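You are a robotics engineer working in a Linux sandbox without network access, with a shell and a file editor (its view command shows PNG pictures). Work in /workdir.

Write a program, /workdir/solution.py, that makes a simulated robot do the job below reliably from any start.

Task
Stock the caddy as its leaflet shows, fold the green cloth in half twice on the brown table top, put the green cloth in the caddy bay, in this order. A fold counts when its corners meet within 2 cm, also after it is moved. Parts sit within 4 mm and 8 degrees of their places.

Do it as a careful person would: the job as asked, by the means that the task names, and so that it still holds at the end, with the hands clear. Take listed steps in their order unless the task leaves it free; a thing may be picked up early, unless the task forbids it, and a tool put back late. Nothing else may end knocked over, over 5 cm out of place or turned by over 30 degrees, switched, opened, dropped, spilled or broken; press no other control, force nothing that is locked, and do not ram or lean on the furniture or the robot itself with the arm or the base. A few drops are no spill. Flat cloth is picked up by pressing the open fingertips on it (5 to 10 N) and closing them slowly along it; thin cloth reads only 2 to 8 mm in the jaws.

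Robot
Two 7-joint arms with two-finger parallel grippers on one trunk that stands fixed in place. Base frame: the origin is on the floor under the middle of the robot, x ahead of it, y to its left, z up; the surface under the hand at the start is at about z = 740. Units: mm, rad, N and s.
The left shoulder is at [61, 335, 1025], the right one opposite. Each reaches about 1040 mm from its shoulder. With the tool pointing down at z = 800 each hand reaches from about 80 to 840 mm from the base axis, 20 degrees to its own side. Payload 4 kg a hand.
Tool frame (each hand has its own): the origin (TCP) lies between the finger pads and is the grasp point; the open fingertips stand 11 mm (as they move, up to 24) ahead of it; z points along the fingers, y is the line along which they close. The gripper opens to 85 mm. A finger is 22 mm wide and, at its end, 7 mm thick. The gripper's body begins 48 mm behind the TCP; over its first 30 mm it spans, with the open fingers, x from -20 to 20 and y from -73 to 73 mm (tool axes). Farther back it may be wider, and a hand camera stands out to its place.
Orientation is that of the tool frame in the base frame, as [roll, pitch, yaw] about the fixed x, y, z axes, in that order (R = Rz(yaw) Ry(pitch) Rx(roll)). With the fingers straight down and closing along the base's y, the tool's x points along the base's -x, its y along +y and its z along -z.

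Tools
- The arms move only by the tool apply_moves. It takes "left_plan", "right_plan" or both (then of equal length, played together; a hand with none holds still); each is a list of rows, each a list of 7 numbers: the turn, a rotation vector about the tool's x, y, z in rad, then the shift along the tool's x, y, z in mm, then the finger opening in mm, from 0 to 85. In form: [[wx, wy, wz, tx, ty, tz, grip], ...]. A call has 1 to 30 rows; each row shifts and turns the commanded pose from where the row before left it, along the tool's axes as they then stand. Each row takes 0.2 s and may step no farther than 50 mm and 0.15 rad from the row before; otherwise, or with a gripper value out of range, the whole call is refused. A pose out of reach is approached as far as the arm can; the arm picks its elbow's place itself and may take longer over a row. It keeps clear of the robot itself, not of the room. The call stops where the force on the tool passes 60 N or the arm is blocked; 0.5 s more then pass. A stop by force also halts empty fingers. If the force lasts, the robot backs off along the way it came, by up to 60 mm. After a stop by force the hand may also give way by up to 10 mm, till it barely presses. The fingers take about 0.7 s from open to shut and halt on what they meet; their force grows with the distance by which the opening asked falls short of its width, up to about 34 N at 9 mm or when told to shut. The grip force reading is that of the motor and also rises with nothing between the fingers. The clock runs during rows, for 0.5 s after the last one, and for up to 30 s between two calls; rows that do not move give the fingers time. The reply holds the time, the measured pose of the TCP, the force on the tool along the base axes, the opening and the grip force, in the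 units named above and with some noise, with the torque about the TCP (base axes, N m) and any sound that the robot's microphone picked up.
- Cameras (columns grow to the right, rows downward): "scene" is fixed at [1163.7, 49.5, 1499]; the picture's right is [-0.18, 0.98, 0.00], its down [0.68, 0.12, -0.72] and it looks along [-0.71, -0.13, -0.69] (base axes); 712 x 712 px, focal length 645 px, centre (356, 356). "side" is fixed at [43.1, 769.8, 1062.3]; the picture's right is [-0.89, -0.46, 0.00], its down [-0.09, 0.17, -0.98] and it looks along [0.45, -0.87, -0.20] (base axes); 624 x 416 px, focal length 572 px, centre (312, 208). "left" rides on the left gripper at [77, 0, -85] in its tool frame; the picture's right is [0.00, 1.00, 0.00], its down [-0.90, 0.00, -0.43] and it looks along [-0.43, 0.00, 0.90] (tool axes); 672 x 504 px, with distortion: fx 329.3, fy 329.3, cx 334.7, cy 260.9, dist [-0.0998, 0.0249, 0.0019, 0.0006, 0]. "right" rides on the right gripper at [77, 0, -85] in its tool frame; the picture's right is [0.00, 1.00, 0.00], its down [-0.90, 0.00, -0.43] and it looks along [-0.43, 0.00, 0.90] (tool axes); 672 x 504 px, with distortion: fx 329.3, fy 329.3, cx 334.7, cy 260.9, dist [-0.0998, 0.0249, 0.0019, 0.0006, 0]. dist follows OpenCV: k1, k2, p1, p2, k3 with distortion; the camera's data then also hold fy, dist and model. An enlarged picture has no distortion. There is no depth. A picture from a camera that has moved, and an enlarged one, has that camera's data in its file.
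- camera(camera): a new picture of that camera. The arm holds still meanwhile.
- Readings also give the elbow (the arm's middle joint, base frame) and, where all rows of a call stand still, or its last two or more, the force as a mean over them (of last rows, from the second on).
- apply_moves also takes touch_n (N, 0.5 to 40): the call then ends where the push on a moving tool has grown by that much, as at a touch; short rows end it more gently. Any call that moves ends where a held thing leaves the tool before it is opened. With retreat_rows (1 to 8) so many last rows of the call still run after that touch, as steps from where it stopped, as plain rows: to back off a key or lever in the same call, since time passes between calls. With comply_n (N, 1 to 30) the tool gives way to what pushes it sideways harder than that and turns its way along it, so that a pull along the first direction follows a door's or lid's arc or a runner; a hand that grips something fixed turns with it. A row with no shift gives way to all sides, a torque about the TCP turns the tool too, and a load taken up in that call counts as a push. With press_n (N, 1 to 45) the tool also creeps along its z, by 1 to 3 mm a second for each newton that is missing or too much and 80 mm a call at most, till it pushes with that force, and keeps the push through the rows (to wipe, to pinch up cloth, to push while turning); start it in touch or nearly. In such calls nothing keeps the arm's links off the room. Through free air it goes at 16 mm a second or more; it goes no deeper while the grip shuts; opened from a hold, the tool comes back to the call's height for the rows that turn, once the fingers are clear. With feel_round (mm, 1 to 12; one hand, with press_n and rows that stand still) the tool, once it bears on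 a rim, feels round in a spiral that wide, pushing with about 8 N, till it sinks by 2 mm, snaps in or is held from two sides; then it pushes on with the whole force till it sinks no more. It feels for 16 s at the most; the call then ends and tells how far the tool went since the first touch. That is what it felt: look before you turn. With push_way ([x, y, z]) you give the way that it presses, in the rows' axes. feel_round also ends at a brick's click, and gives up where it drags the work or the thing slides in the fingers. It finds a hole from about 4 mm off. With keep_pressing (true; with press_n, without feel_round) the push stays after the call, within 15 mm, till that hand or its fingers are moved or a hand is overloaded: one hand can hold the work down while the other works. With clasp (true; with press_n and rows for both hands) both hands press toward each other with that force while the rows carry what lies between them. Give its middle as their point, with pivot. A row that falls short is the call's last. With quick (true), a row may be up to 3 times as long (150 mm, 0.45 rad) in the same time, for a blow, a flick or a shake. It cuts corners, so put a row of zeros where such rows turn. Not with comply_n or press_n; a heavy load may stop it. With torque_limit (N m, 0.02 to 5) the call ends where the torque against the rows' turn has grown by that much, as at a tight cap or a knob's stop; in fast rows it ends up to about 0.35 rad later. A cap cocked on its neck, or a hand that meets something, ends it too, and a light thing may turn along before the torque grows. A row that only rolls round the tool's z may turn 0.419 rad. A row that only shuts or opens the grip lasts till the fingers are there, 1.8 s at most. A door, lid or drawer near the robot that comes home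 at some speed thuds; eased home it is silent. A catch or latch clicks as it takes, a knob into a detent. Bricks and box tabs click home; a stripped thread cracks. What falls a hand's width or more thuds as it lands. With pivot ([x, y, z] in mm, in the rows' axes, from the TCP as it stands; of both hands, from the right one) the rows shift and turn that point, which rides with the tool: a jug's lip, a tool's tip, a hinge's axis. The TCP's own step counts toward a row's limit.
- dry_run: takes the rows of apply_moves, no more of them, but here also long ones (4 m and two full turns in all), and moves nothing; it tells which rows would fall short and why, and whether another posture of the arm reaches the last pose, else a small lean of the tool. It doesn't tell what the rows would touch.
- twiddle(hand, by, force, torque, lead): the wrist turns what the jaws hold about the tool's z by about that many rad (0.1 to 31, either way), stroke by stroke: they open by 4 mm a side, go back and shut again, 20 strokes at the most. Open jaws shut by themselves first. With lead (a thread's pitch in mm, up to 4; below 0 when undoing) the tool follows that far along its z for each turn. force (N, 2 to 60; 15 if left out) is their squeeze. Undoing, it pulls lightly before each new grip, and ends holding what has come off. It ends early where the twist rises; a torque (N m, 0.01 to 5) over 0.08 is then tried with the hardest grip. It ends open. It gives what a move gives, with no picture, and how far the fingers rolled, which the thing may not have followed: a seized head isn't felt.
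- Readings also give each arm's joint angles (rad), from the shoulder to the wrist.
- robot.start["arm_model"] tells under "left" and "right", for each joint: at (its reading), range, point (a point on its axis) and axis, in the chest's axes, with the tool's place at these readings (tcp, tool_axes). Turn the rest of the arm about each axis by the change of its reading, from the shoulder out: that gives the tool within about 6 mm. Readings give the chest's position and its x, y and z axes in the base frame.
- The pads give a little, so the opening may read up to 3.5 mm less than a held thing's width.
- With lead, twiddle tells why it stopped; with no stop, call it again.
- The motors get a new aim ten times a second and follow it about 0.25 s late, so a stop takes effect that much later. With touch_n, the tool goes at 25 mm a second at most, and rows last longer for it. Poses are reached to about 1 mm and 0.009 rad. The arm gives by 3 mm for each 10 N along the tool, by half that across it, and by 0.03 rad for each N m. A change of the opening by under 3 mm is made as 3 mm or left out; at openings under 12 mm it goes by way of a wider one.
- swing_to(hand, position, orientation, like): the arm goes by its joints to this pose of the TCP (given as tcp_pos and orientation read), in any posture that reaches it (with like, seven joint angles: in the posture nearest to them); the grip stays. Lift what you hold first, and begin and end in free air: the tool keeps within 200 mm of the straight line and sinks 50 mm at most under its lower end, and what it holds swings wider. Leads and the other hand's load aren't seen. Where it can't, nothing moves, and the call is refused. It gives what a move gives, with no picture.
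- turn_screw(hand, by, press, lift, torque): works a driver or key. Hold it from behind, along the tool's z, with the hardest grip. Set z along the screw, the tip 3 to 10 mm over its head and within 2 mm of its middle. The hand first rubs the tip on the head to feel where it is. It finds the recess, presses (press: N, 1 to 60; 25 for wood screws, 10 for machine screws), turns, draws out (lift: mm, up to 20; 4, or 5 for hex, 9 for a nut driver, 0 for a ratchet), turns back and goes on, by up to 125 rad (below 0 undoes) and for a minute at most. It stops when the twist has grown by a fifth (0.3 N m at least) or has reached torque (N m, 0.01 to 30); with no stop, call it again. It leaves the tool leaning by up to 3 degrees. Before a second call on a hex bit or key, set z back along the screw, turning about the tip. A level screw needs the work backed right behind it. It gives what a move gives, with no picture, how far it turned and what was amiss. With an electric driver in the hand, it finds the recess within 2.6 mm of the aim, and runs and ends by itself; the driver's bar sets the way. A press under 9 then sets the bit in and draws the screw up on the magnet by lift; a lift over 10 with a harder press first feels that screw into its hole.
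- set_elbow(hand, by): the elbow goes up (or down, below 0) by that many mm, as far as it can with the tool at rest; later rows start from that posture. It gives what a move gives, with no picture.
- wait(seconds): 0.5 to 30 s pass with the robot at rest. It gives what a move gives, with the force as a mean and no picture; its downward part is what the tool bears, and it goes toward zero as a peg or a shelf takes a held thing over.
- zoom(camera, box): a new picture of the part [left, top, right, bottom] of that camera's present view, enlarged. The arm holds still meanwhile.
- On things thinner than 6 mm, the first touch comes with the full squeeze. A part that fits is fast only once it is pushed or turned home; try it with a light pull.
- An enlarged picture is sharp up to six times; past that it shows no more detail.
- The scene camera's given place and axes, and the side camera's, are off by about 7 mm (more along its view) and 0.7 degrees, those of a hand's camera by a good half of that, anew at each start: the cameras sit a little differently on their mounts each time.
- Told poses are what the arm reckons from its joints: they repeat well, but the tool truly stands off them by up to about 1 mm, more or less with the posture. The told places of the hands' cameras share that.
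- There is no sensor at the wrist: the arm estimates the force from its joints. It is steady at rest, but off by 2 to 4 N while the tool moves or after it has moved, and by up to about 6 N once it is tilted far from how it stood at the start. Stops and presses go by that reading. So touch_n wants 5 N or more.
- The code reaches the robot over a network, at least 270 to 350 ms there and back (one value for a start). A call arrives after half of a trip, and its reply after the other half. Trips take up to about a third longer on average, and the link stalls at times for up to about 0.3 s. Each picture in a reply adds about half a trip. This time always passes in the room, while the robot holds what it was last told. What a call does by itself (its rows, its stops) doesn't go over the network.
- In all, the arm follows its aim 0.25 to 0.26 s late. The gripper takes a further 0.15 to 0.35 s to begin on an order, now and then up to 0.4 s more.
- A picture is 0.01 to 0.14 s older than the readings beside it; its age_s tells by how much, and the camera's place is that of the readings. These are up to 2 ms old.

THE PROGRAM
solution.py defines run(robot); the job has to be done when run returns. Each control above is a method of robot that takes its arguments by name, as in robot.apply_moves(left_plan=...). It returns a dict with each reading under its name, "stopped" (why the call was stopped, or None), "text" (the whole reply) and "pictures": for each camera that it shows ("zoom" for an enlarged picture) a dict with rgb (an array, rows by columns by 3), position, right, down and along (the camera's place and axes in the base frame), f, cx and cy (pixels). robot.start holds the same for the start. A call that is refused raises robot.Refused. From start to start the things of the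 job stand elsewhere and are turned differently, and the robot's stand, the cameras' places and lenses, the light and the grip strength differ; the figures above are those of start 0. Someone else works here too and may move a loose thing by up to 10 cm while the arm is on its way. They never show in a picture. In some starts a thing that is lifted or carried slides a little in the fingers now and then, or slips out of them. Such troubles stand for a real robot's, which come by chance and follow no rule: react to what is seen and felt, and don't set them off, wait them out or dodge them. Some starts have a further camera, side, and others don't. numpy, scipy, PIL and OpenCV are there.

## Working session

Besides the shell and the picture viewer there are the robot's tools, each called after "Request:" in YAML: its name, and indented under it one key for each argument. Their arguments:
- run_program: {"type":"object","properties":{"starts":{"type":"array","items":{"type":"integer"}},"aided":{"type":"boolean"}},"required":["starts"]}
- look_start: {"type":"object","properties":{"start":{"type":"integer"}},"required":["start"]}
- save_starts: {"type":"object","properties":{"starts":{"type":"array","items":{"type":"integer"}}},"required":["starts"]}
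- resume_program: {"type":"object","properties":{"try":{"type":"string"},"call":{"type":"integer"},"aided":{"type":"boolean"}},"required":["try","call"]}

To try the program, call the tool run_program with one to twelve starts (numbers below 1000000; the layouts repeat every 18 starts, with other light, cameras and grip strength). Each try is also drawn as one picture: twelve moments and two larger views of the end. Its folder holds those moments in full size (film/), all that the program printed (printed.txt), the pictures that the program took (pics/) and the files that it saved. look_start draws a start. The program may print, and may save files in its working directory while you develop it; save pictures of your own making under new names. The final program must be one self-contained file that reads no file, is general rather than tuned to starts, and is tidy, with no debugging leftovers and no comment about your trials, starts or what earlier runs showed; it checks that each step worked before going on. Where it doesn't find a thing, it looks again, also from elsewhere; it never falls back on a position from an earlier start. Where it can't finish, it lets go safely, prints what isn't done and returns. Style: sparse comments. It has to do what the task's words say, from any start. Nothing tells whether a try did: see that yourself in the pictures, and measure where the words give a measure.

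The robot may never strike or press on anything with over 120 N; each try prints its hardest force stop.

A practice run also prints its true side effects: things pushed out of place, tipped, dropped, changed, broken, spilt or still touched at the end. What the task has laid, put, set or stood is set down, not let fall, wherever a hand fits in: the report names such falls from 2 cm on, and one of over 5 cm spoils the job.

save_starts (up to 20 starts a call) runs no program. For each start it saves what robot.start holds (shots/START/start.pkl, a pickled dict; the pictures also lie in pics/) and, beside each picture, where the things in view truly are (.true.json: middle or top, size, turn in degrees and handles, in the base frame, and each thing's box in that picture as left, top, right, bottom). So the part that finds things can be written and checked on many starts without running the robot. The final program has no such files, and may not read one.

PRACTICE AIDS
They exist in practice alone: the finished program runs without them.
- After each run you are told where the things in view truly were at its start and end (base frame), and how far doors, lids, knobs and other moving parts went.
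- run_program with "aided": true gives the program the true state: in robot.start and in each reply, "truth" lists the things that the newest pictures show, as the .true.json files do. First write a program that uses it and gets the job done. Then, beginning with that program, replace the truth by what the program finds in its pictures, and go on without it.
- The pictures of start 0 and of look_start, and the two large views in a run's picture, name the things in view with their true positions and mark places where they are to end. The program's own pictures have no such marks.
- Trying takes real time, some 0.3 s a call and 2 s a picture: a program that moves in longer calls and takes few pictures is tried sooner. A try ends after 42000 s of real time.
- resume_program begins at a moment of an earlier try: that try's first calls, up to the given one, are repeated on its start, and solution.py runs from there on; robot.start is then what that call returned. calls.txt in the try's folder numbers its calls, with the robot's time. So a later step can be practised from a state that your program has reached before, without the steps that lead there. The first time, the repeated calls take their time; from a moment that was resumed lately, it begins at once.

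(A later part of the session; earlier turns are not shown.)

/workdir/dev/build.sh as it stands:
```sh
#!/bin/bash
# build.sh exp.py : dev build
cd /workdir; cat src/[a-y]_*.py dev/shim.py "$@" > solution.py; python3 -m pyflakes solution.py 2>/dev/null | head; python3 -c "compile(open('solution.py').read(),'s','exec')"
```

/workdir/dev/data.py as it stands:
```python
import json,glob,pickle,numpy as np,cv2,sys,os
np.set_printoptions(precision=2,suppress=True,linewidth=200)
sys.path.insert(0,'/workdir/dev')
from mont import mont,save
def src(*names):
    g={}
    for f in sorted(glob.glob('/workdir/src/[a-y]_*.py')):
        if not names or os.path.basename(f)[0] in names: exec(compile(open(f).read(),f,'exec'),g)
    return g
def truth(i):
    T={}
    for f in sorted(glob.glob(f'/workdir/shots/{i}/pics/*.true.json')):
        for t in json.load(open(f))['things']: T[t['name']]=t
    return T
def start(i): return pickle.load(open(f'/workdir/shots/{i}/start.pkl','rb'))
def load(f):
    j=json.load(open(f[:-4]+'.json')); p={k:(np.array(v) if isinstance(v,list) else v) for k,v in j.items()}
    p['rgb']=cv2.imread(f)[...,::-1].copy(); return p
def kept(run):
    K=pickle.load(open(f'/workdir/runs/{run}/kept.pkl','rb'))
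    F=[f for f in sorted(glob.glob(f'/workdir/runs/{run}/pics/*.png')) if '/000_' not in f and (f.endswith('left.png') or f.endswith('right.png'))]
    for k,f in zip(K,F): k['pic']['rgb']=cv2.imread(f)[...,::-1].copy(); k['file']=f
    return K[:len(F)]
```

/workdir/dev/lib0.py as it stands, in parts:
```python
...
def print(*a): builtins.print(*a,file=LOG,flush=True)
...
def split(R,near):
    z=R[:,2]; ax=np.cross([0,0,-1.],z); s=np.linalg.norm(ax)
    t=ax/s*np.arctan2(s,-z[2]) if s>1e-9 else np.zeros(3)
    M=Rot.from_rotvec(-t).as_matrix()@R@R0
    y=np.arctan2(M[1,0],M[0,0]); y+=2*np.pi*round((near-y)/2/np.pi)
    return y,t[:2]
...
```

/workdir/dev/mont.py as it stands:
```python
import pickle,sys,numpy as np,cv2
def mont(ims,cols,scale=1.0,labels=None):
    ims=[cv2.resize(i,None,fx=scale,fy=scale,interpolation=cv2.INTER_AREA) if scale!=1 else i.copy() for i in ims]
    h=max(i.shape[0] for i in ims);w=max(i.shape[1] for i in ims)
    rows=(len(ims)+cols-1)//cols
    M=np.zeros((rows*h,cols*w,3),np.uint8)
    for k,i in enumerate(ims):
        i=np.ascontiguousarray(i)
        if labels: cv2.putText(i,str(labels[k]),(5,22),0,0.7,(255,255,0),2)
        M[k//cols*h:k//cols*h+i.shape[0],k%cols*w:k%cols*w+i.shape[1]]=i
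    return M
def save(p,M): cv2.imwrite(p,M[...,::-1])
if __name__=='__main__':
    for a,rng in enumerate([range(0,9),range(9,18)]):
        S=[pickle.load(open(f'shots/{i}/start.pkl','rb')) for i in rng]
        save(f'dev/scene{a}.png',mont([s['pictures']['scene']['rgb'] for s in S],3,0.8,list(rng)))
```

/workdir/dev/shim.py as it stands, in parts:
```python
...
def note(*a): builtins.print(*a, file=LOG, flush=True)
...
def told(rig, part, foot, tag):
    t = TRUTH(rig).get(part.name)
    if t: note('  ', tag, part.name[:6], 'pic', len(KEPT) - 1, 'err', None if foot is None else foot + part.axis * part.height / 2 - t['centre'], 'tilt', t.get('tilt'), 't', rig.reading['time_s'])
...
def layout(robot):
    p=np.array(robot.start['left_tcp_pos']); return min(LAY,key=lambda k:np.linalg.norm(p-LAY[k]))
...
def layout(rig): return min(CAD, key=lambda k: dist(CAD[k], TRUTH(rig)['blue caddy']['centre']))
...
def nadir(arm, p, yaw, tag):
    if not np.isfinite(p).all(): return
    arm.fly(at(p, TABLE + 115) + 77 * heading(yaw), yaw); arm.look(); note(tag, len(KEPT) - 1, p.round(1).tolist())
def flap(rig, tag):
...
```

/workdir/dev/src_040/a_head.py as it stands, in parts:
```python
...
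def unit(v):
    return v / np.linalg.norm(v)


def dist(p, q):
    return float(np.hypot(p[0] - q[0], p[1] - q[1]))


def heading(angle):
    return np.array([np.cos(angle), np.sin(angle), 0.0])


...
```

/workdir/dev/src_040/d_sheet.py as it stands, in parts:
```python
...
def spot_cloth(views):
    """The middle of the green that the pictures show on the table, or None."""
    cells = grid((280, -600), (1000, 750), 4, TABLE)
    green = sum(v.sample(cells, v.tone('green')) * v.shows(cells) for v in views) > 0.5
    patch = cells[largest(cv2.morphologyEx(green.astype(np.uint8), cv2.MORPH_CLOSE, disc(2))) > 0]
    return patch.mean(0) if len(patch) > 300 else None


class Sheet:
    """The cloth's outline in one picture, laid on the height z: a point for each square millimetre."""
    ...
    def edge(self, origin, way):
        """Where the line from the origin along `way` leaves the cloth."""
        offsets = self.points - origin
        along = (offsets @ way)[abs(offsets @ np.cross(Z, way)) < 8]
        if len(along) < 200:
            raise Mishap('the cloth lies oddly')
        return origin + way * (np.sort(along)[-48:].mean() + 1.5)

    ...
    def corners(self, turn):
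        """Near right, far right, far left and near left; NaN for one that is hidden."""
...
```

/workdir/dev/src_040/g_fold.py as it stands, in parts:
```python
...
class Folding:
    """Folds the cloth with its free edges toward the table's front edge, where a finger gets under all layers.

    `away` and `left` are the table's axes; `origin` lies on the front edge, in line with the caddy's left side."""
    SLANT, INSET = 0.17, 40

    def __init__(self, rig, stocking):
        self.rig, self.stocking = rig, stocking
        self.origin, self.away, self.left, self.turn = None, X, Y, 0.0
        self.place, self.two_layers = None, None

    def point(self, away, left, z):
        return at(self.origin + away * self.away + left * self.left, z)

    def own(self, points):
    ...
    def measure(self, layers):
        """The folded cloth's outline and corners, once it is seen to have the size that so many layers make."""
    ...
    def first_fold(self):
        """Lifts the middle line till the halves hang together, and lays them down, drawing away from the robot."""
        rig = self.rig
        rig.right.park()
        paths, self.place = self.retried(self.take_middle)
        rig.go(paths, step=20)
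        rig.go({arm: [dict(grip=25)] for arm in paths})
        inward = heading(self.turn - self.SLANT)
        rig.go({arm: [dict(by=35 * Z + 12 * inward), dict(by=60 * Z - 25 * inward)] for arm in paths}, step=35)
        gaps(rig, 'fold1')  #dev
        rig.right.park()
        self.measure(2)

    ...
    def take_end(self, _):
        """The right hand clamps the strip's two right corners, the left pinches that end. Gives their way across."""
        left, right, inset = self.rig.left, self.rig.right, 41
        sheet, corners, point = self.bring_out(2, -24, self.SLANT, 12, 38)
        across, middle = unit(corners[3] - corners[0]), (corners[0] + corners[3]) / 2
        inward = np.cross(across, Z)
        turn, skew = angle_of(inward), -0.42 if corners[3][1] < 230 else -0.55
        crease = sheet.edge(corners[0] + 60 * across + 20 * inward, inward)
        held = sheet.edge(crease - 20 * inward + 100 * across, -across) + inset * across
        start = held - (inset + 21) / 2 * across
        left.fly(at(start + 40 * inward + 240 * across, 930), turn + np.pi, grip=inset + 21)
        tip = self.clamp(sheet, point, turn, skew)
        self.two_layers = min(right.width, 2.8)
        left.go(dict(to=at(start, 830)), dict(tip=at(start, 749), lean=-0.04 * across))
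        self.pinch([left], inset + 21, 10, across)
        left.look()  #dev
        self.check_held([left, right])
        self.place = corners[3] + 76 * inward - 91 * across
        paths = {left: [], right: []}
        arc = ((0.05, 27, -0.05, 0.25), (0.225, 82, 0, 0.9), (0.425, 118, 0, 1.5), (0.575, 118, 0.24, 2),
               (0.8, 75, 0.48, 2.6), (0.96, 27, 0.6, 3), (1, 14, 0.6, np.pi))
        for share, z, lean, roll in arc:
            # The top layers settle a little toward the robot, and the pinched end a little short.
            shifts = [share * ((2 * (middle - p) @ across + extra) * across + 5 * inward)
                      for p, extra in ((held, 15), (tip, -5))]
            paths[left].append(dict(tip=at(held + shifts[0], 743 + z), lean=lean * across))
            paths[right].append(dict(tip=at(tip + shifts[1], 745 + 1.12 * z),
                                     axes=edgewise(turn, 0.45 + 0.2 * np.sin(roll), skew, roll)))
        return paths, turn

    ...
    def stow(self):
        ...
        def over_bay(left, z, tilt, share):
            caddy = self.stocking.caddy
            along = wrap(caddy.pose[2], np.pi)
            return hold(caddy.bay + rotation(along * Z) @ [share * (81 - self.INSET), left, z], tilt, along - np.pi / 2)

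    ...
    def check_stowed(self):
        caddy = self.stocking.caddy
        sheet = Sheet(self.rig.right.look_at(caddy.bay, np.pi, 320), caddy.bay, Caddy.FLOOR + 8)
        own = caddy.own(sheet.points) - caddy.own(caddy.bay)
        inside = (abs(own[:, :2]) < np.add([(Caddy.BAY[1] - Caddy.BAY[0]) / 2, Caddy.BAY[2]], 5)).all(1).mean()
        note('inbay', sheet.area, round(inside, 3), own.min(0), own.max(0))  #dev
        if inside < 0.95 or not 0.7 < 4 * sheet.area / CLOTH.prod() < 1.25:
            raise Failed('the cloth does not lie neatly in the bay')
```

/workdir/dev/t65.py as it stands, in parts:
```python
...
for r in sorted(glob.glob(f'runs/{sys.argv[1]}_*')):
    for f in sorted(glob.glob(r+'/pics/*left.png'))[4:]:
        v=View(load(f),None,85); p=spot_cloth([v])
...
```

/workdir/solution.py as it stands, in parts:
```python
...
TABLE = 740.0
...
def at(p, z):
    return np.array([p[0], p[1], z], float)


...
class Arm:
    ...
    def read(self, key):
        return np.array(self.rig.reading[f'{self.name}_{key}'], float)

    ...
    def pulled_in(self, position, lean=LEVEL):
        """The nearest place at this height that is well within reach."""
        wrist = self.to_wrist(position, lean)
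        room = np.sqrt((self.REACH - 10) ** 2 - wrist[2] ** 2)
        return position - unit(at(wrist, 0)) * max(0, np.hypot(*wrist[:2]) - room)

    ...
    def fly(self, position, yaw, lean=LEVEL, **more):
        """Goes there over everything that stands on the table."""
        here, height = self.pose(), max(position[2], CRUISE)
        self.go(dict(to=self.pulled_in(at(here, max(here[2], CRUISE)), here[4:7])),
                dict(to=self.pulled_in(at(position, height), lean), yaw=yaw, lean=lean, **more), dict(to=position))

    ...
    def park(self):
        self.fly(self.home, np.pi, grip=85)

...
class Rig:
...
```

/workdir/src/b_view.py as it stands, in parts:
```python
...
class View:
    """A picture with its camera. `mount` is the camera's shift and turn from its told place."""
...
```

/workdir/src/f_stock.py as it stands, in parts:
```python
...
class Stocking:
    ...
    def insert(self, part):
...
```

View /workdir/dev/a.png

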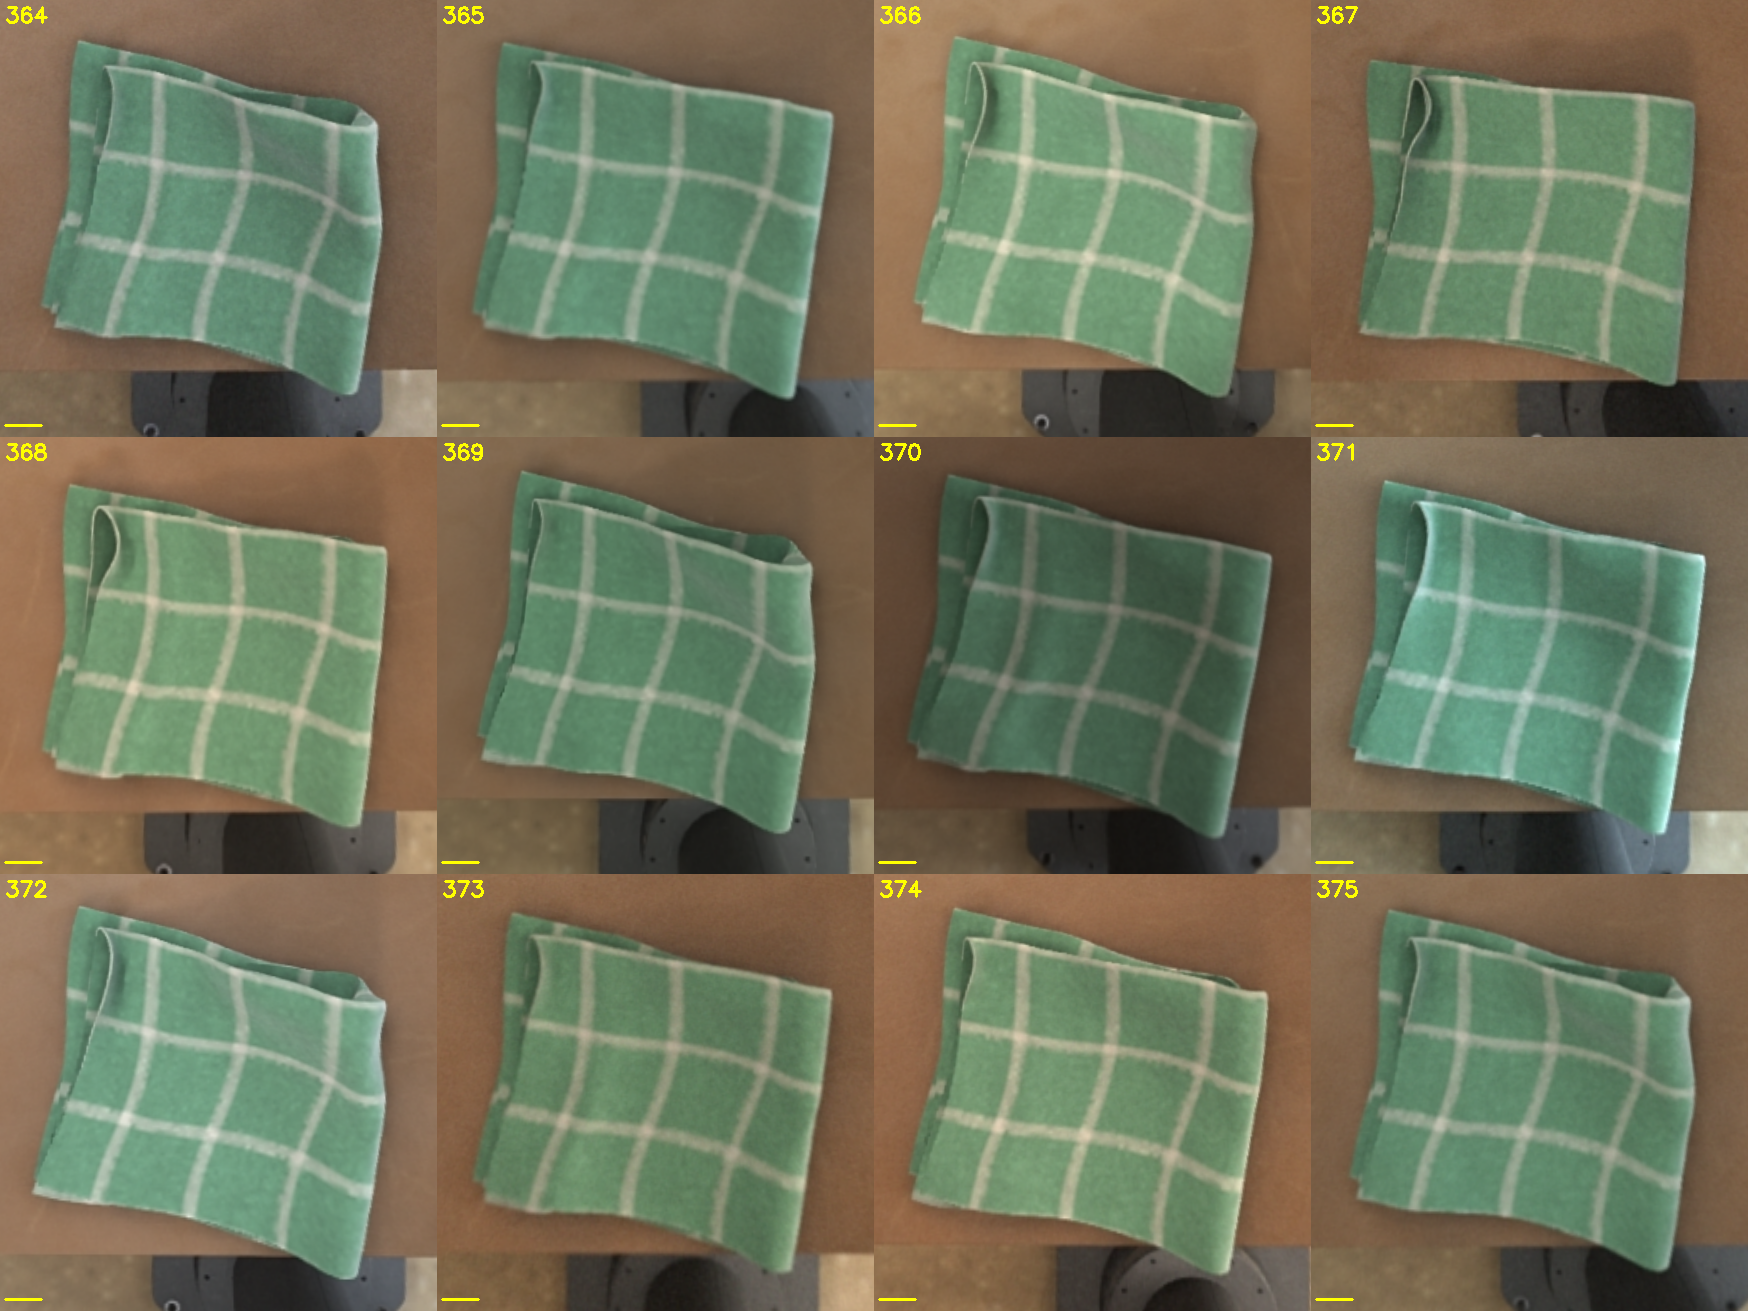

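```bash
cd /workdir; cat > dev/t66.py <<'E'
import sys; sys.path.insert(0,'dev')
from data import *
g=src(); g['note']=lambda *a:None; globals().update(g)
np.set_printoptions(precision=1,suppress=True,linewidth=220)
END={int(l.split()[0]):np.array(l.split()[13:25],float).reshape(4,3) for l in open('dev/r042.txt')}
R=[]
for r in sorted(glob.glob(f'runs/042_*')):
    last=None
    for f in sorted(glob.glob(r+'/pics/*left.png'))[4:]:
        v=View(load(f),None,85); p=spot_cloth([v])
        if p is None or v.told[2]<1000: continue
        try: s=Sheet(v,p,744)
        except Exception: continue
        if 47000<s.area<70000: last=s
        if 24000<s.area<36000 and last: break
    s=last; C=s.corners(0); across=unit(C[3]-C[0]); middle=(C[0]+C[3])/2; inward=np.cross(across,Z)
    E=np.array([[(s.edge(middle+d*inward,k*across)-middle)@across for d in (40,60,80,100,120)] for k in (1,-1)])
    c=END[int(r[-3:])]; a=0.2; top=(c[:2].mean(0)-c[2:].mean(0)); 
    R.append([E[:,1:].mean(),(s.centre-middle)@across,top@heading(a),top@heading(a+np.pi/2)])
    print(r[-3:],E[0],E[1],'len',round(dist(C[0],C[3]),1),np.array(R[-1]))
R=np.array(R); print(R.mean(0),R.std(0)); print(np.corrcoef(R.T).round(2)*100)
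E
python3 dev/t66.py
```

```text
364 [182.9 181.6 183.4 186.6 190.6] [-176.  -170.  -165.9 -165.9 -167.1] len 363.0 [ 9.2  7.8 -3.1  2.2]
365 [187.7 186.5 188.4 192.3 195.6] [-178.4 -172.  -167.2 -166.1 -167. ] len 370.8 [11.3  8.4 -1.8 -6.3]
366 [183.  181.5 182.6 186.7 189.9] [-177.4 -171.3 -167.9 -168.3 -169.8] len 362.8 [ 7.9  6.9 -1.   0.2]
367 [183.5 182.2 183.8 188.1 191.5] [-173.7 -167.4 -163.  -162.4 -163.6] len 362.5 [11.2  8.3 -1.6 -2.7]
368 [183.4 181.8 183.7 187.6 191. ] [-175.8 -169.9 -165.7 -165.6 -167.2] len 363.2 [ 9.5  7.8  0.5 -2.6]
369 [181.7 180.1 181.5 184.5 188.3] [-176.6 -171.3 -168.6 -169.4 -171.5] len 360.8 [ 6.7  6.  -0.1  2.1]
370 [186.2 184.9 186.2 190.4 193.7] [-177.5 -171.2 -166.6 -165.7 -167.2] len 367.7 [10.6  8.3 -0.3 -4. ]
371 [182.8 181.5 184.  187.4 190.6] [-176.6 -170.4 -166.8 -166.9 -168. ] len 361.7 [ 8.9  7.7  0.1 -4.6]
372 [190.  188.6 190.4 194.1 198.2] [-182.8 -176.4 -172.2 -171.4 -172.9] len 375.4 [ 9.8  8.   0.7 -1.7]
373 [185.7 184.2 185.2 188.5 192.6] [-179.5 -173.2 -169.3 -168.8 -170.2] len 367.1 [ 8.6  7.3  0.9 -0.7]
374 [186.  184.2 185.3 188.6 192.4] [-179.5 -173.5 -170.2 -170.3 -172.1] len 367.9 [ 8.   6.6 -0.1  2.1]
375 [186.6 185.5 187.4 191.7 195.8] [-177.8 -170.9 -166.1 -164.6 -166. ] len 369.4 [11.6  8.4  1.3 -3.8]
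[ 9.4  7.6 -0.4 -1.7] [1.4 0.7 1.2 2.7]
[[100.  95.  -7. -77.]
 [ 95. 100. -10. -78.]
 [ -7. -10. 100. -16.]
 [-77. -78. -16. 100.]]
```

```bash
cd /workdir; cp -r src dev/src_042; python3 - <<'E'
p='src/g_fold.py'; s=open(p).read()
s=s.replace("""    SLANT, INSET = 0.17, 40
""","""    SLANT, INSET = 0.17, 40
    OVER, IN, SQUARE = 6, 5, 0
""")
s=s.replace("""        crease = sheet.edge(corners[0] + 60 * across""","""        ends = [sheet.edge(middle + depth * inward, s * across) for depth in (60, 80, 100, 120) for s in (1, -1)]
        note('  middle', (np.mean(ends, 0) - middle) @ across)  #dev
        middle = np.mean(ends, 0) + (self.OVER / 2 - 9.4) * across
        crease = sheet.edge(corners[0] + 60 * across""")
s=s.replace("* across + 5 * inward)","* across + self.IN * inward)")
s=s.replace("""        right.park()
        self.measure(4)
""","""        right.park()
        self.measure(4)
        nadir(left, self.measure(4)[1][2] - 10 * Y - 5 * X, np.pi, 'NADIR table')  #dev
""")
s=s.replace("tilt, along - np.pi / 2)","tilt, along - np.pi / 2 - self.SQUARE)")
s=s.replace("""        note('inbay',""","""        nadir(self.rig.right, sheet.corners(0)[1] - 10 * X, np.pi, 'NADIR bay')  #dev
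        note('inbay',""")
open(p,'w').write(s)
p='dev/shim.py'; s=open(p).read()
s=s.replace("arm.fly(at(p, TABLE + 115) + 77 * heading(yaw), yaw)","arm.fly(arm.pulled_in(at(p, TABLE + 135) + 77 * heading(yaw)), yaw)")
open(p,'w').write(s)
E
cat > dev/x17.py <<'E'
_run = run
def run(robot):
    k = layout(Rig(robot)); Folding.OVER, Folding.IN = ((6, 5), (9, 7))[k % 2]; Folding.SQUARE = (0, 0.15, 0.3)[k % 3]
    note('VAR', k, Folding.OVER, Folding.IN, Folding.SQUARE)
    _run(robot)
E
bash dev/build.sh dev/x17.py; diff dev/src_042/g_fold.py src/g_fold.py
```

```text
15a16
>     OVER, IN, SQUARE = 6, 5, 0
221a223,225
>         ends = [sheet.edge(middle + depth * inward, s * across) for depth in (60, 80, 100, 120) for s in (1, -1)]
>         note('  middle', (np.mean(ends, 0) - middle) @ across)  #dev
>         middle = np.mean(ends, 0) + (self.OVER / 2 - 9.4) * across
238c242
<             shifts = [share * ((2 * (middle - p) @ across + extra) * across + 5 * inward)
---
>             shifts = [share * ((2 * (middle - p) @ across + extra) * across + self.IN * inward)
261a266
>         nadir(left, self.measure(4)[1][2] - 10 * Y - 5 * X, np.pi, 'NADIR table')  #dev
288c293
<             return hold(caddy.bay + rotation(along * Z) @ [share * (81 - self.INSET), left, z], tilt, along - np.pi / 2)
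---
>             return hold(caddy.bay + rotation(along * Z) @ [share * (81 - self.INSET), left, z], tilt, along - np.pi / 2 - self.SQUARE)
314a320
>         nadir(self.rig.right, sheet.corners(0)[1] - 10 * X, np.pi, 'NADIR bay')  #dev
```

Request:
run_program:
  starts: [378,379,380,381,382,383,390,391,392,393,394,395]
  aided: true

```text
start 378: the program ran to its end; ended at 316 s after 148 calls; force stops 0; side effects: none; picture: runs/043_start378/film.png
truly, at the start (base frame, mm): blue caddy middle [570.0, -308.0, 773.0], turned -90.0 degrees; filler tub middle [717.0, -27.0, 761.0], turned 116.0 degrees; roller sleeve middle [702.0, -115.0, 778.0], turned -26.0 degrees; stain bottle middle [401.0, -156.0, 773.0], turned 150.0 degrees; green cloth middle [548.0, 122.0, 741.0], its own corners [[386.0, -67.0, 741.0], [691.0, -67.0, 741.0], [699.0, 297.0, 741.0], [394.0, 298.0, 741.0]], 100% lying open; brown table top top [680.0, 225.0, 740.0], turned -90.0 degrees; caddy bay top [605.0, -308.0, 746.0], turned -90.0 degrees; white mailer right inner wall middle [490.0, 387.0, 741.0], turned to 0.0 degrees (shut 90.0, open 0.0)
truly, at the end (base frame, mm): blue caddy middle [570.0, -309.0, 773.0], turned -90.0 degrees; filler tub middle [443.0, -249.0, 767.0], turned -79.0 degrees; roller sleeve middle [443.0, -316.0, 800.0], turned -102.0 degrees; stain bottle middle [444.0, -373.0, 779.0], turned 173.0 degrees; green cloth middle [622.0, -319.0, 756.0], its own corners [[681.0, -222.0, 749.0], [679.0, -230.0, 752.0], [681.0, -231.0, 747.0], [675.0, -231.0, 748.0]], 23% lying open; brown table top top [680.0, 225.0, 740.0], turned -90.0 degrees; caddy bay top [605.0, -308.0, 746.0], turned -90.0 degrees; white mailer right front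 ear middle [405.0, 460.0, 741.0], turned to -0.0 degrees (shut 90.0, open 0.0); white mailer front wall middle [404.0, 570.0, 741.0], turned to 0.0 degrees (shut 90.0, open 0.0); white mailer right outer wall middle [490.0, 452.0, 741.0], turned to -0.0 degrees (shut 90.0, open 0.0); white mailer right wall top middle [490.0, 419.0, 741.0], turned to 0.0 degrees (shut 90.0, open 0.0); white mailer middle [490.0, 570.0, 741.0], turned -90.0 degrees; white mailer right inner wall middle [490.0, 387.0, 741.0], turned to 0.0 degrees (shut 90.0, open 0.0); white mailer right back ear middle [575.0, 460.0, 741.0], turned to 0.0 degrees (shut 90.0, open 0.0); white mailer left front ear middle [405.0, 680.0, 741.0], turned to -0.0 degrees (shut 90.0, open 0.0); white mailer back wall middle [576.0, 570.0, 741.0], turned to -0.0 degrees (shut 90.0, open 0.0)
truly, parts that move: white mailer right inner wall turns from 90 (shut) to 0 (open) degrees: 0 at the start, 0 to 0 on the way, 0 at the end; white mailer right front ear turns from 90 (shut) to 0 (open) degrees: -0 at the start, -0 to -0 on the way, -0 at the end; white mailer front wall turns from 90 (shut) to 0 (open) degrees: 0 at the start, 0 to 0 on the way, 0 at the end; white mailer right outer wall turns from 90 (shut) to 0 (open) degrees: -0 at the start, -0 to -0 on the way, -0 at the end; white mailer right wall top turns from 90 (shut) to 0 (open) degrees: 0 at the start, 0 to 0 on the way, 0 at the end; white mailer right back ear turns from 90 (shut) to 0 (open) degrees: 0 at the start, 0 to 0 on the way, 0 at the end; white mailer left front ear turns from 90 (shut) to 0 (open) degrees: -0 at the start, -0 to -0 on the way, -0 at the end; white mailer back wall turns from 90 (shut) to 0 (open) degrees: -0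 at the start, -0 to -0 on the way, -0 at the end

start 379: the program ran to its end; ended at 354 s after 167 calls; force stops 0; side effects: none; picture: runs/043_start379/film.png
truly, at the start (base frame, mm): blue caddy middle [617.0, -213.0, 773.0], turned -86.0 degrees; filler tub middle [536.0, -36.0, 761.0], turned -29.0 degrees; roller sleeve middle [692.0, -16.0, 778.0], turned 94.0 degrees; stain bottle middle [608.0, -17.0, 773.0], turned 150.0 degrees; green cloth middle [673.0, 227.0, 742.0], its own corners [[555.0, 15.0, 741.0], [810.0, 69.0, 741.0], [796.0, 418.0, 742.0], [495.0, 375.0, 741.0]], 99% lying open; brown table top top [780.0, 325.0, 740.0], turned -90.0 degrees; caddy bay top [652.0, -211.0, 746.0], turned -86.0 degrees; white mailer right inner wall middle [590.0, 487.0, 741.0], turned to 0.0 degrees (shut 90.0, open 0.0); white mailer right wall top middle [590.0, 519.0, 741.0], turned to 0.0 degrees (shut 90.0, open 0.0); white mailer right front ear middle [505.0, 560.0, 741.0], turned to -0.0 degrees (shut 90.0, open 0.0); white mailer right outer wall middle [590.0, 552.0, 741.0], turned to -0.0 degrees (shut 90.0, open 0.0)
truly, at the end (base frame, mm): blue caddy middle [617.0, -213.0, 773.0], turned -86.0 degrees; filler tub middle [487.0, -162.0, 767.0], turned -78.0 degrees; roller sleeve middle [491.0, -229.0, 800.0], turned 68.0 degrees; stain bottle middle [495.0, -285.0, 779.0], turned -146.0 degrees; green cloth middle [663.0, -212.0, 757.0], its own corners [[733.0, -132.0, 749.0], [725.0, -138.0, 752.0], [721.0, -125.0, 747.0], [720.0, -127.0, 749.0]], 22% lying open; brown table top top [780.0, 325.0, 740.0], turned -90.0 degrees; caddy bay top [652.0, -211.0, 746.0], turned -86.0 degrees; white mailer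 right front ear middle [505.0, 560.0, 741.0], turned to -0.0 degrees (shut 90.0, open 0.0); white mailer right inner wall middle [590.0, 487.0, 741.0], turned to 0.0 degrees (shut 90.0, open 0.0); white mailer right wall top middle [590.0, 519.0, 741.0], turned to 0.0 degrees (shut 90.0, open 0.0); white mailer right outer wall middle [590.0, 552.0, 741.0], turned to -0.0 degrees (shut 90.0, open 0.0); white mailer front wall middle [504.0, 670.0, 741.0], turned to 0.0 degrees (shut 90.0, open 0.0); white mailer middle [590.0, 670.0, 741.0], turned -90.0 degrees; white mailer right back ear middle [674.0, 560.0, 741.0], turned to 0.0 degrees (shut 90.0, open 0.0); white mailer left front ear middle [505.0, 780.0, 741.0], turned to -0.0 degrees (shut 90.0, open 0.0); white mailer back wall middle [676.0, 670.0, 741.0], turned to -0.0 degrees (shut 90.0, open 0.0)
truly, parts that move: white mailer right inner wall turns from 90 (shut) to 0 (open) degrees: 0 at the start, 0 to 0 on the way, 0 at the end; white mailer right wall top turns from 90 (shut) to 0 (open) degrees: 0 at the start, 0 to 0 on the way, 0 at the end; white mailer right front ear turns from 90 (shut) to 0 (open) degrees: -0 at the start, -0 to -0 on the way, -0 at the end; white mailer right outer wall turns from 90 (shut) to 0 (open) degrees: -0 at the start, -0 to -0 on the way, -0 at the end; white mailer front wall turns from 90 (shut) to 0 (open) degrees: 0 at the start, 0 to 0 on the way, 0 at the end; white mailer right back ear turns from 90 (shut) to 0 (open) degrees: 0 at the start, 0 to 0 on the way, 0 at the end; white mailer left front ear turns from 90 (shut) to 0 (open) degrees: -0 at the start, -0 to -0 on the way, -0 at the end; white mailer back wall turns from 90 (shut) to 0 (open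) degrees: -0 at the start, -0 to -0 on the way, -0 at the end

start 380: the program ran to its end; ended at 356 s after 159 calls; force stops 0; side effects: none; picture: runs/043_start380/film.png
truly, at the start (base frame, mm): blue caddy middle [559.0, -338.0, 773.0], turned 87.0 degrees; filler tub middle [486.0, -115.0, 761.0], turned -24.0 degrees; roller sleeve middle [725.0, -142.0, 778.0], turned 81.0 degrees; stain bottle middle [561.0, -146.0, 773.0], turned -150.0 degrees; green cloth middle [531.0, 128.0, 741.0], its own corners [[332.0, -22.0, 741.0], [630.0, -87.0, 741.0], [716.0, 267.0, 741.0], [418.0, 332.0, 741.0]], 100% lying open; brown table top top [680.0, 225.0, 740.0], turned -90.0 degrees; caddy bay top [524.0, -336.0, 746.0], turned 87.0 degrees; white mailer right inner wall middle [490.0, 387.0, 741.0], turned to 0.0 degrees (shut 90.0, open 0.0); white mailer right wall top middle [490.0, 419.0, 741.0], turned to 0.0 degrees (shut 90.0, open 0.0); white mailer right outer wall middle [490.0, 452.0, 741.0], turned to -0.0 degrees (shut 90.0, open 0.0)
truly, at the end (base frame, mm): blue caddy middle [577.0, -321.0, 773.0], turned 76.0 degrees; filler tub middle [687.0, -410.0, 767.0], turned 98.0 degrees; roller sleeve middle [703.0, -347.0, 800.0], turned 73.0 degrees; stain bottle middle [716.0, -291.0, 779.0], turned 68.0 degrees; green cloth middle [555.0, -316.0, 756.0], its own corners [[652.0, -277.0, 748.0], [642.0, -275.0, 751.0], [646.0, -278.0, 747.0], [641.0, -274.0, 748.0]], 20% lying open; brown table top top [680.0, 225.0, 740.0], turned -90.0 degrees; caddy bay top [543.0, -313.0, 746.0], turned 76.0 degrees; white mailer right front ear middle [405.0, 460.0, 741.0], turned to -0.0 degrees (shut 90.0, open 0.0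); white mailer front wall middle [404.0, 570.0, 741.0], turned to 0.0 degrees (shut 90.0, open 0.0); white mailer right outer wall middle [490.0, 452.0, 741.0], turned to -0.0 degrees (shut 90.0, open 0.0); white mailer right wall top middle [490.0, 419.0, 741.0], turned to 0.0 degrees (shut 90.0, open 0.0); white mailer middle [490.0, 570.0, 741.0], turned -90.0 degrees; white mailer right inner wall middle [490.0, 387.0, 741.0], turned to 0.0 degrees (shut 90.0, open 0.0); white mailer right back ear middle [575.0, 460.0, 741.0], turned to 0.0 degrees (shut 90.0, open 0.0); white mailer back wall middle [576.0, 570.0, 741.0], turned to -0.0 degrees (shut 90.0, open 0.0); white mailer left outer wall middle [490.0, 688.0, 741.0], turned to -0.0 degrees (shut 90.0, open 0.0)
truly, parts that move: white mailer right inner wall turns from 90 (shut) to 0 (open) degrees: 0 at the start, 0 to 0 on the way, 0 at the end; white mailer right wall top turns from 90 (shut) to 0 (open) degrees: 0 at the start, 0 to 0 on the way, 0 at the end; white mailer right outer wall turns from 90 (shut) to 0 (open) degrees: -0 at the start, -0 to -0 on the way, -0 at the end; white mailer right front ear turns from 90 (shut) to 0 (open) degrees: -0 at the start, -0 to -0 on the way, -0 at the end; white mailer front wall turns from 90 (shut) to 0 (open) degrees: 0 at the start, 0 to 0 on the way, 0 at the end; white mailer right back ear turns from 90 (shut) to 0 (open) degrees: 0 at the start, 0 to 0 on the way, 0 at the end; white mailer left front ear turns from 90 (shut) to 0 (open) degrees: -0 at the start, -0 to -0 on the way, -0 at the end; white mailer back wall turns from 90 (shut) to 0 (open) degrees: -0 at the start, -0 to -0 on the way, -0 at the end
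Stopped, because the cloth does not lie neatly in the bay. Not done: lay it in the bay.

start 381: the program ran to its end; ended at 315 s after 149 calls; force stops 0; side effects: none; picture: runs/043_start381/film.png
truly, at the start (base frame, mm): blue caddy middle [586.0, -272.0, 773.0], turned 98.0 degrees; filler tub middle [480.0, -79.0, 761.0], turned -69.0 degrees; roller sleeve middle [788.0, -63.0, 778.0], turned -115.0 degrees; stain bottle middle [580.0, -102.0, 773.0], turned 115.0 degrees; green cloth middle [553.0, 152.0, 741.0], its own corners [[400.0, -44.0, 741.0], [705.0, -30.0, 741.0], [697.0, 334.0, 741.0], [393.0, 321.0, 741.0]], 100% lying open; brown table top top [730.0, 275.0, 740.0], turned -90.0 degrees; caddy bay top [551.0, -276.0, 746.0], turned 98.0 degrees; white mailer right inner wall middle [540.0, 437.0, 741.0], turned to 0.0 degrees (shut 90.0, open 0.0); white mailer right wall top middle [540.0, 469.0, 741.0], turned to 0.0 degrees (shut 90.0, open 0.0); white mailer right outer wall middle [540.0, 502.0, 741.0], turned to -0.0 degrees (shut 90.0, open 0.0)
truly, at the end (base frame, mm): blue caddy middle [586.0, -272.0, 773.0], turned 98.0 degrees; filler tub middle [720.0, -314.0, 767.0], turned 43.0 degrees; roller sleeve middle [711.0, -248.0, 800.0], turned 169.0 degrees; stain bottle middle [703.0, -194.0, 779.0], turned 2.0 degrees; green cloth middle [561.0, -287.0, 756.0], its own corners [[626.0, -193.0, 747.0], [618.0, -200.0, 751.0], [617.0, -194.0, 747.0], [611.0, -196.0, 749.0]], 25% lying open; brown table top top [730.0, 275.0, 740.0], turned -90.0 degrees; caddy bay top [551.0, -276.0, 746.0], turned 98.0 degrees; white mailer right front ear middle [455.0, 510.0, 741.0], turned to -0.0 degrees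 (shut 90.0, open 0.0); white mailer front wall middle [454.0, 620.0, 741.0], turned to 0.0 degrees (shut 90.0, open 0.0); white mailer right wall top middle [540.0, 469.0, 741.0], turned to 0.0 degrees (shut 90.0, open 0.0); white mailer right outer wall middle [540.0, 502.0, 741.0], turned to -0.0 degrees (shut 90.0, open 0.0); white mailer right inner wall middle [540.0, 437.0, 741.0], turned to 0.0 degrees (shut 90.0, open 0.0); white mailer middle [540.0, 620.0, 741.0], turned -90.0 degrees; white mailer right back ear middle [624.0, 510.0, 741.0], turned to 0.0 degrees (shut 90.0, open 0.0); white mailer left front ear middle [455.0, 730.0, 741.0], turned to -0.0 degrees (shut 90.0, open 0.0); white mailer back wall middle [626.0, 620.0, 741.0], turned to -0.0 degrees (shut 90.0, open 0.0)
truly, parts that move: white mailer right inner wall turns from 90 (shut) to 0 (open) degrees: 0 at the start, 0 to 0 on the way, 0 at the end; white mailer right wall top turns from 90 (shut) to 0 (open) degrees: 0 at the start, 0 to 0 on the way, 0 at the end; white mailer right outer wall turns from 90 (shut) to 0 (open) degrees: -0 at the start, -0 to -0 on the way, -0 at the end; white mailer right front ear turns from 90 (shut) to 0 (open) degrees: -0 at the start, -0 to -0 on the way, -0 at the end; white mailer front wall turns from 90 (shut) to 0 (open) degrees: 0 at the start, 0 to 0 on the way, 0 at the end; white mailer right back ear turns from 90 (shut) to 0 (open) degrees: 0 at the start, 0 to 0 on the way, 0 at the end; white mailer left front ear turns from 90 (shut) to 0 (open) degrees: -0 at the start, -0 to -0 on the way, -0 at the end; white mailer back wall turns from 90 (shut) to 0 (open) degrees: -0 at the start, -0 to -0 on the way, -0 at the end

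start 382: the program ran to its end; ended at 380 s after 181 calls; force stops 0; side effects: none; picture: runs/043_start382/film.png
truly, at the start (base frame, mm): blue caddy middle [513.0, -364.0, 773.0], turned -91.0 degrees; filler tub middle [706.0, -125.0, 761.0], turned 80.0 degrees; roller sleeve middle [653.0, -205.0, 778.0], turned -27.0 degrees; stain bottle middle [496.0, -170.0, 773.0], turned 81.0 degrees; green cloth middle [586.0, 98.0, 741.0], its own corners [[415.0, -83.0, 741.0], [719.0, -98.0, 741.0], [746.0, 266.0, 741.0], [441.0, 281.0, 741.0]], 100% lying open; brown table top top [680.0, 175.0, 740.0], turned -90.0 degrees; caddy bay top [548.0, -364.0, 746.0], turned -91.0 degrees; white mailer right inner wall middle [490.0, 337.0, 741.0], turned to 0.0 degrees (shut 90.0, open 0.0)
truly, at the end (base frame, mm): blue caddy middle [513.0, -364.0, 773.0], turned -91.0 degrees; filler tub middle [387.0, -302.0, 767.0], turned -70.0 degrees; roller sleeve middle [386.0, -368.0, 800.0], turned -90.0 degrees; stain bottle middle [385.0, -424.0, 779.0], turned 152.0 degrees; green cloth middle [552.0, -369.0, 756.0], its own corners [[636.0, -295.0, 747.0], [627.0, -299.0, 751.0], [625.0, -294.0, 747.0], [621.0, -298.0, 749.0]], 23% lying open; brown table top top [680.0, 175.0, 740.0], turned -90.0 degrees; caddy bay top [548.0, -364.0, 746.0], turned -91.0 degrees; white mailer front wall middle [404.0, 520.0, 741.0], turned to 0.0 degrees (shut 90.0, open 0.0); white mailer right front ear middle [405.0, 410.0, 741.0], turned to -0.0 degrees (shut 90.0, open 0.0); white mailer right outer wall middle [490.0, 402.0, 741.0], turned to -0.0 degrees (shut 90.0, open 0.0); white mailer right wall top middle [490.0, 369.0, 741.0], turned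 to 0.0 degrees (shut 90.0, open 0.0); white mailer right inner wall middle [490.0, 337.0, 741.0], turned to 0.0 degrees (shut 90.0, open 0.0); white mailer back wall middle [576.0, 520.0, 741.0], turned to -0.0 degrees (shut 90.0, open 0.0); white mailer right back ear middle [575.0, 410.0, 741.0], turned to 0.0 degrees (shut 90.0, open 0.0); white mailer lid middle [660.0, 520.0, 741.0], turned to -0.0 degrees (shut 90.0, open 0.0); white mailer right lid wing middle [661.0, 422.0, 741.0], turned to 0.0 degrees (shut 90.0, open 0.0)
truly, parts that move: white mailer right inner wall turns from 90 (shut) to 0 (open) degrees: 0 at the start, 0 to 0 on the way, 0 at the end; white mailer front wall turns from 90 (shut) to 0 (open) degrees: 0 at the start, 0 to 0 on the way, 0 at the end; white mailer right front ear turns from 90 (shut) to 0 (open) degrees: -0 at the start, -0 to -0 on the way, -0 at the end; white mailer right outer wall turns from 90 (shut) to 0 (open) degrees: -0 at the start, -0 to -0 on the way, -0 at the end; white mailer left front ear turns from 90 (shut) to 0 (open) degrees: -0 at the start, -0 to -0 on the way, -0 at the end; white mailer right wall top turns from 90 (shut) to 0 (open) degrees: 0 at the start, 0 to 0 on the way, 0 at the end; white mailer left outer wall turns from 90 (shut) to 0 (open) degrees: -0 at the start, -0 to -0 on the way, -0 at the end; white mailer back wall turns from 90 (shut) to 0 (open) degrees: -0 at the start, -0 to -0 on the way, -0 at the end

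start 383: the program ran to its end; ended at 319 s after 149 calls; force stops 0; side effects: none; picture: runs/043_start383/film.png
truly, at the start (base frame, mm): blue caddy middle [610.0, -221.0, 773.0], turned -94.0 degrees; filler tub middle [632.0, -48.0, 761.0], turned -83.0 degrees; roller sleeve middle [514.0, -35.0, 778.0], turned -174.0 degrees; stain bottle middle [711.0, -20.0, 773.0], turned -94.0 degrees; green cloth middle [572.0, 241.0, 741.0], its own corners [[412.0, 51.0, 741.0], [717.0, 53.0, 741.0], [723.0, 418.0, 741.0], [418.0, 415.0, 741.0]], 100% lying open; brown table top top [730.0, 325.0, 740.0], turned -90.0 degrees; caddy bay top [645.0, -223.0, 746.0], turned -94.0 degrees; white mailer right inner wall middle [540.0, 487.0, 741.0], turned to 0.0 degrees (shut 90.0, open 0.0); white mailer right wall top middle [540.0, 519.0, 741.0], turned to 0.0 degrees (shut 90.0, open 0.0)
truly, at the end (base frame, mm): blue caddy middle [610.0, -221.0, 773.0], turned -94.0 degrees; filler tub middle [488.0, -153.0, 767.0], turned -116.0 degrees; roller sleeve middle [482.0, -219.0, 800.0], turned 175.0 degrees; stain bottle middle [479.0, -274.0, 779.0], turned -61.0 degrees; green cloth middle [652.0, -228.0, 761.0], its own corners [[741.0, -183.0, 747.0], [733.0, -180.0, 751.0], [733.0, -169.0, 747.0], [730.0, -169.0, 749.0]], 18% lying open; brown table top top [730.0, 325.0, 740.0], turned -90.0 degrees; white mailer right front ear middle [455.0, 560.0, 741.0], turned to -0.0 degrees (shut 90.0, open 0.0); white mailer right inner wall middle [540.0, 487.0, 741.0], turned to 0.0 degrees (shut 90.0, open 0.0); white mailer right wall top middle [540.0, 519.0, 741.0], turned to 0.0 degrees (shut 90.0, open 0.0); white mailer right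 outer wall middle [540.0, 552.0, 741.0], turned to -0.0 degrees (shut 90.0, open 0.0); white mailer front wall middle [454.0, 670.0, 741.0], turned to 0.0 degrees (shut 90.0, open 0.0); white mailer left outer wall middle [540.0, 788.0, 741.0], turned to -0.0 degrees (shut 90.0, open 0.0)
truly, parts that move: white mailer right inner wall turns from 90 (shut) to 0 (open) degrees: 0 at the start, 0 to 0 on the way, 0 at the end; white mailer right wall top turns from 90 (shut) to 0 (open) degrees: 0 at the start, 0 to 0 on the way, 0 at the end; white mailer right front ear turns from 90 (shut) to 0 (open) degrees: -0 at the start, -0 to -0 on the way, -0 at the end; white mailer right outer wall turns from 90 (shut) to 0 (open) degrees: -0 at the start, -0 to -0 on the way, -0 at the end; white mailer front wall turns from 90 (shut) to 0 (open) degrees: 0 at the start, 0 to 0 on the way, 0 at the end; white mailer right back ear turns from 90 (shut) to 0 (open) degrees: 0 at the start, 0 to 0 on the way, 0 at the end; white mailer back wall turns from 90 (shut) to 0 (open) degrees: -0 at the start, -0 to -0 on the way, -0 at the end; white mailer right lid wing turns from 90 (shut) to 0 (open) degrees: 0 at the start, 0 to 0 on the way, 0 at the end
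Stopped, because the cloth does not lie neatly in the bay. Not done: lay it in the bay.

start 390: the program ran to its end; ended at 318 s after 147 calls; force stops 0; side effects: none; picture: runs/043_start390/film.png
truly, at the start (base frame, mm): blue caddy middle [587.0, -319.0, 773.0], turned -94.0 degrees; filler tub middle [425.0, -130.0, 761.0], turned 13.0 degrees; roller sleeve middle [685.0, -116.0, 778.0], turned 152.0 degrees; stain bottle middle [605.0, -159.0, 773.0], turned -123.0 degrees; green cloth middle [539.0, 150.0, 741.0], its own corners [[426.0, -71.0, 741.0], [722.0, 0.0, 741.0], [646.0, 356.0, 741.0], [349.0, 286.0, 741.0]], 100% lying open; brown table top top [680.0, 225.0, 740.0], turned -90.0 degrees; caddy bay top [622.0, -321.0, 746.0], turned -94.0 degrees; white mailer right inner wall middle [490.0, 387.0, 741.0], turned to 0.0 degrees (shut 90.0, open 0.0); white mailer right wall top middle [490.0, 419.0, 741.0], turned to 0.0 degrees (shut 90.0, open 0.0); white mailer right outer wall middle [490.0, 452.0, 741.0], turned to -0.0 degrees (shut 90.0, open 0.0); white mailer right back ear middle [574.0, 460.0, 741.0], turned to 0.0 degrees (shut 90.0, open 0.0)
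truly, at the end (base frame, mm): blue caddy middle [587.0, -319.0, 773.0], turned -94.0 degrees; filler tub middle [463.0, -251.0, 767.0], turned -43.0 degrees; roller sleeve middle [459.0, -317.0, 800.0], turned 137.0 degrees; stain bottle middle [456.0, -373.0, 779.0], turned -52.0 degrees; green cloth middle [629.0, -334.0, 756.0], its own corners [[706.0, -250.0, 748.0], [699.0, -256.0, 752.0], [702.0, -257.0, 747.0], [697.0, -258.0, 749.0]], 25% lying open; brown table top top [680.0, 225.0, 740.0], turned -90.0 degrees; caddy bay top [621.0, -321.0, 746.0], turned -94.0 degrees; white mailer right front ear middle [405.0, 460.0, 741.0], turned to -0.0 degrees (shut 90.0, open 0.0); white mailer front wall middle [404.0, 570.0, 741.0], turned to 0.0 degrees (shut 90.0, open 0.0); white mailer right outer wall middle [490.0, 452.0, 741.0], turned to -0.0 degrees (shut 90.0, open 0.0); white mailer right wall top middle [490.0, 419.0, 741.0], turned to 0.0 degrees (shut 90.0, open 0.0); white mailer middle [490.0, 570.0, 741.0], turned -90.0 degrees; white mailer right inner wall middle [490.0, 387.0, 741.0], turned to 0.0 degrees (shut 90.0, open 0.0); white mailer right back ear middle [574.0, 460.0, 741.0], turned to 0.0 degrees (shut 90.0, open 0.0); white mailer left front ear middle [405.0, 680.0, 741.0], turned to -0.0 degrees (shut 90.0, open 0.0); white mailer back wall middle [576.0, 570.0, 741.0], turned to -0.0 degrees (shut 90.0, open 0.0)
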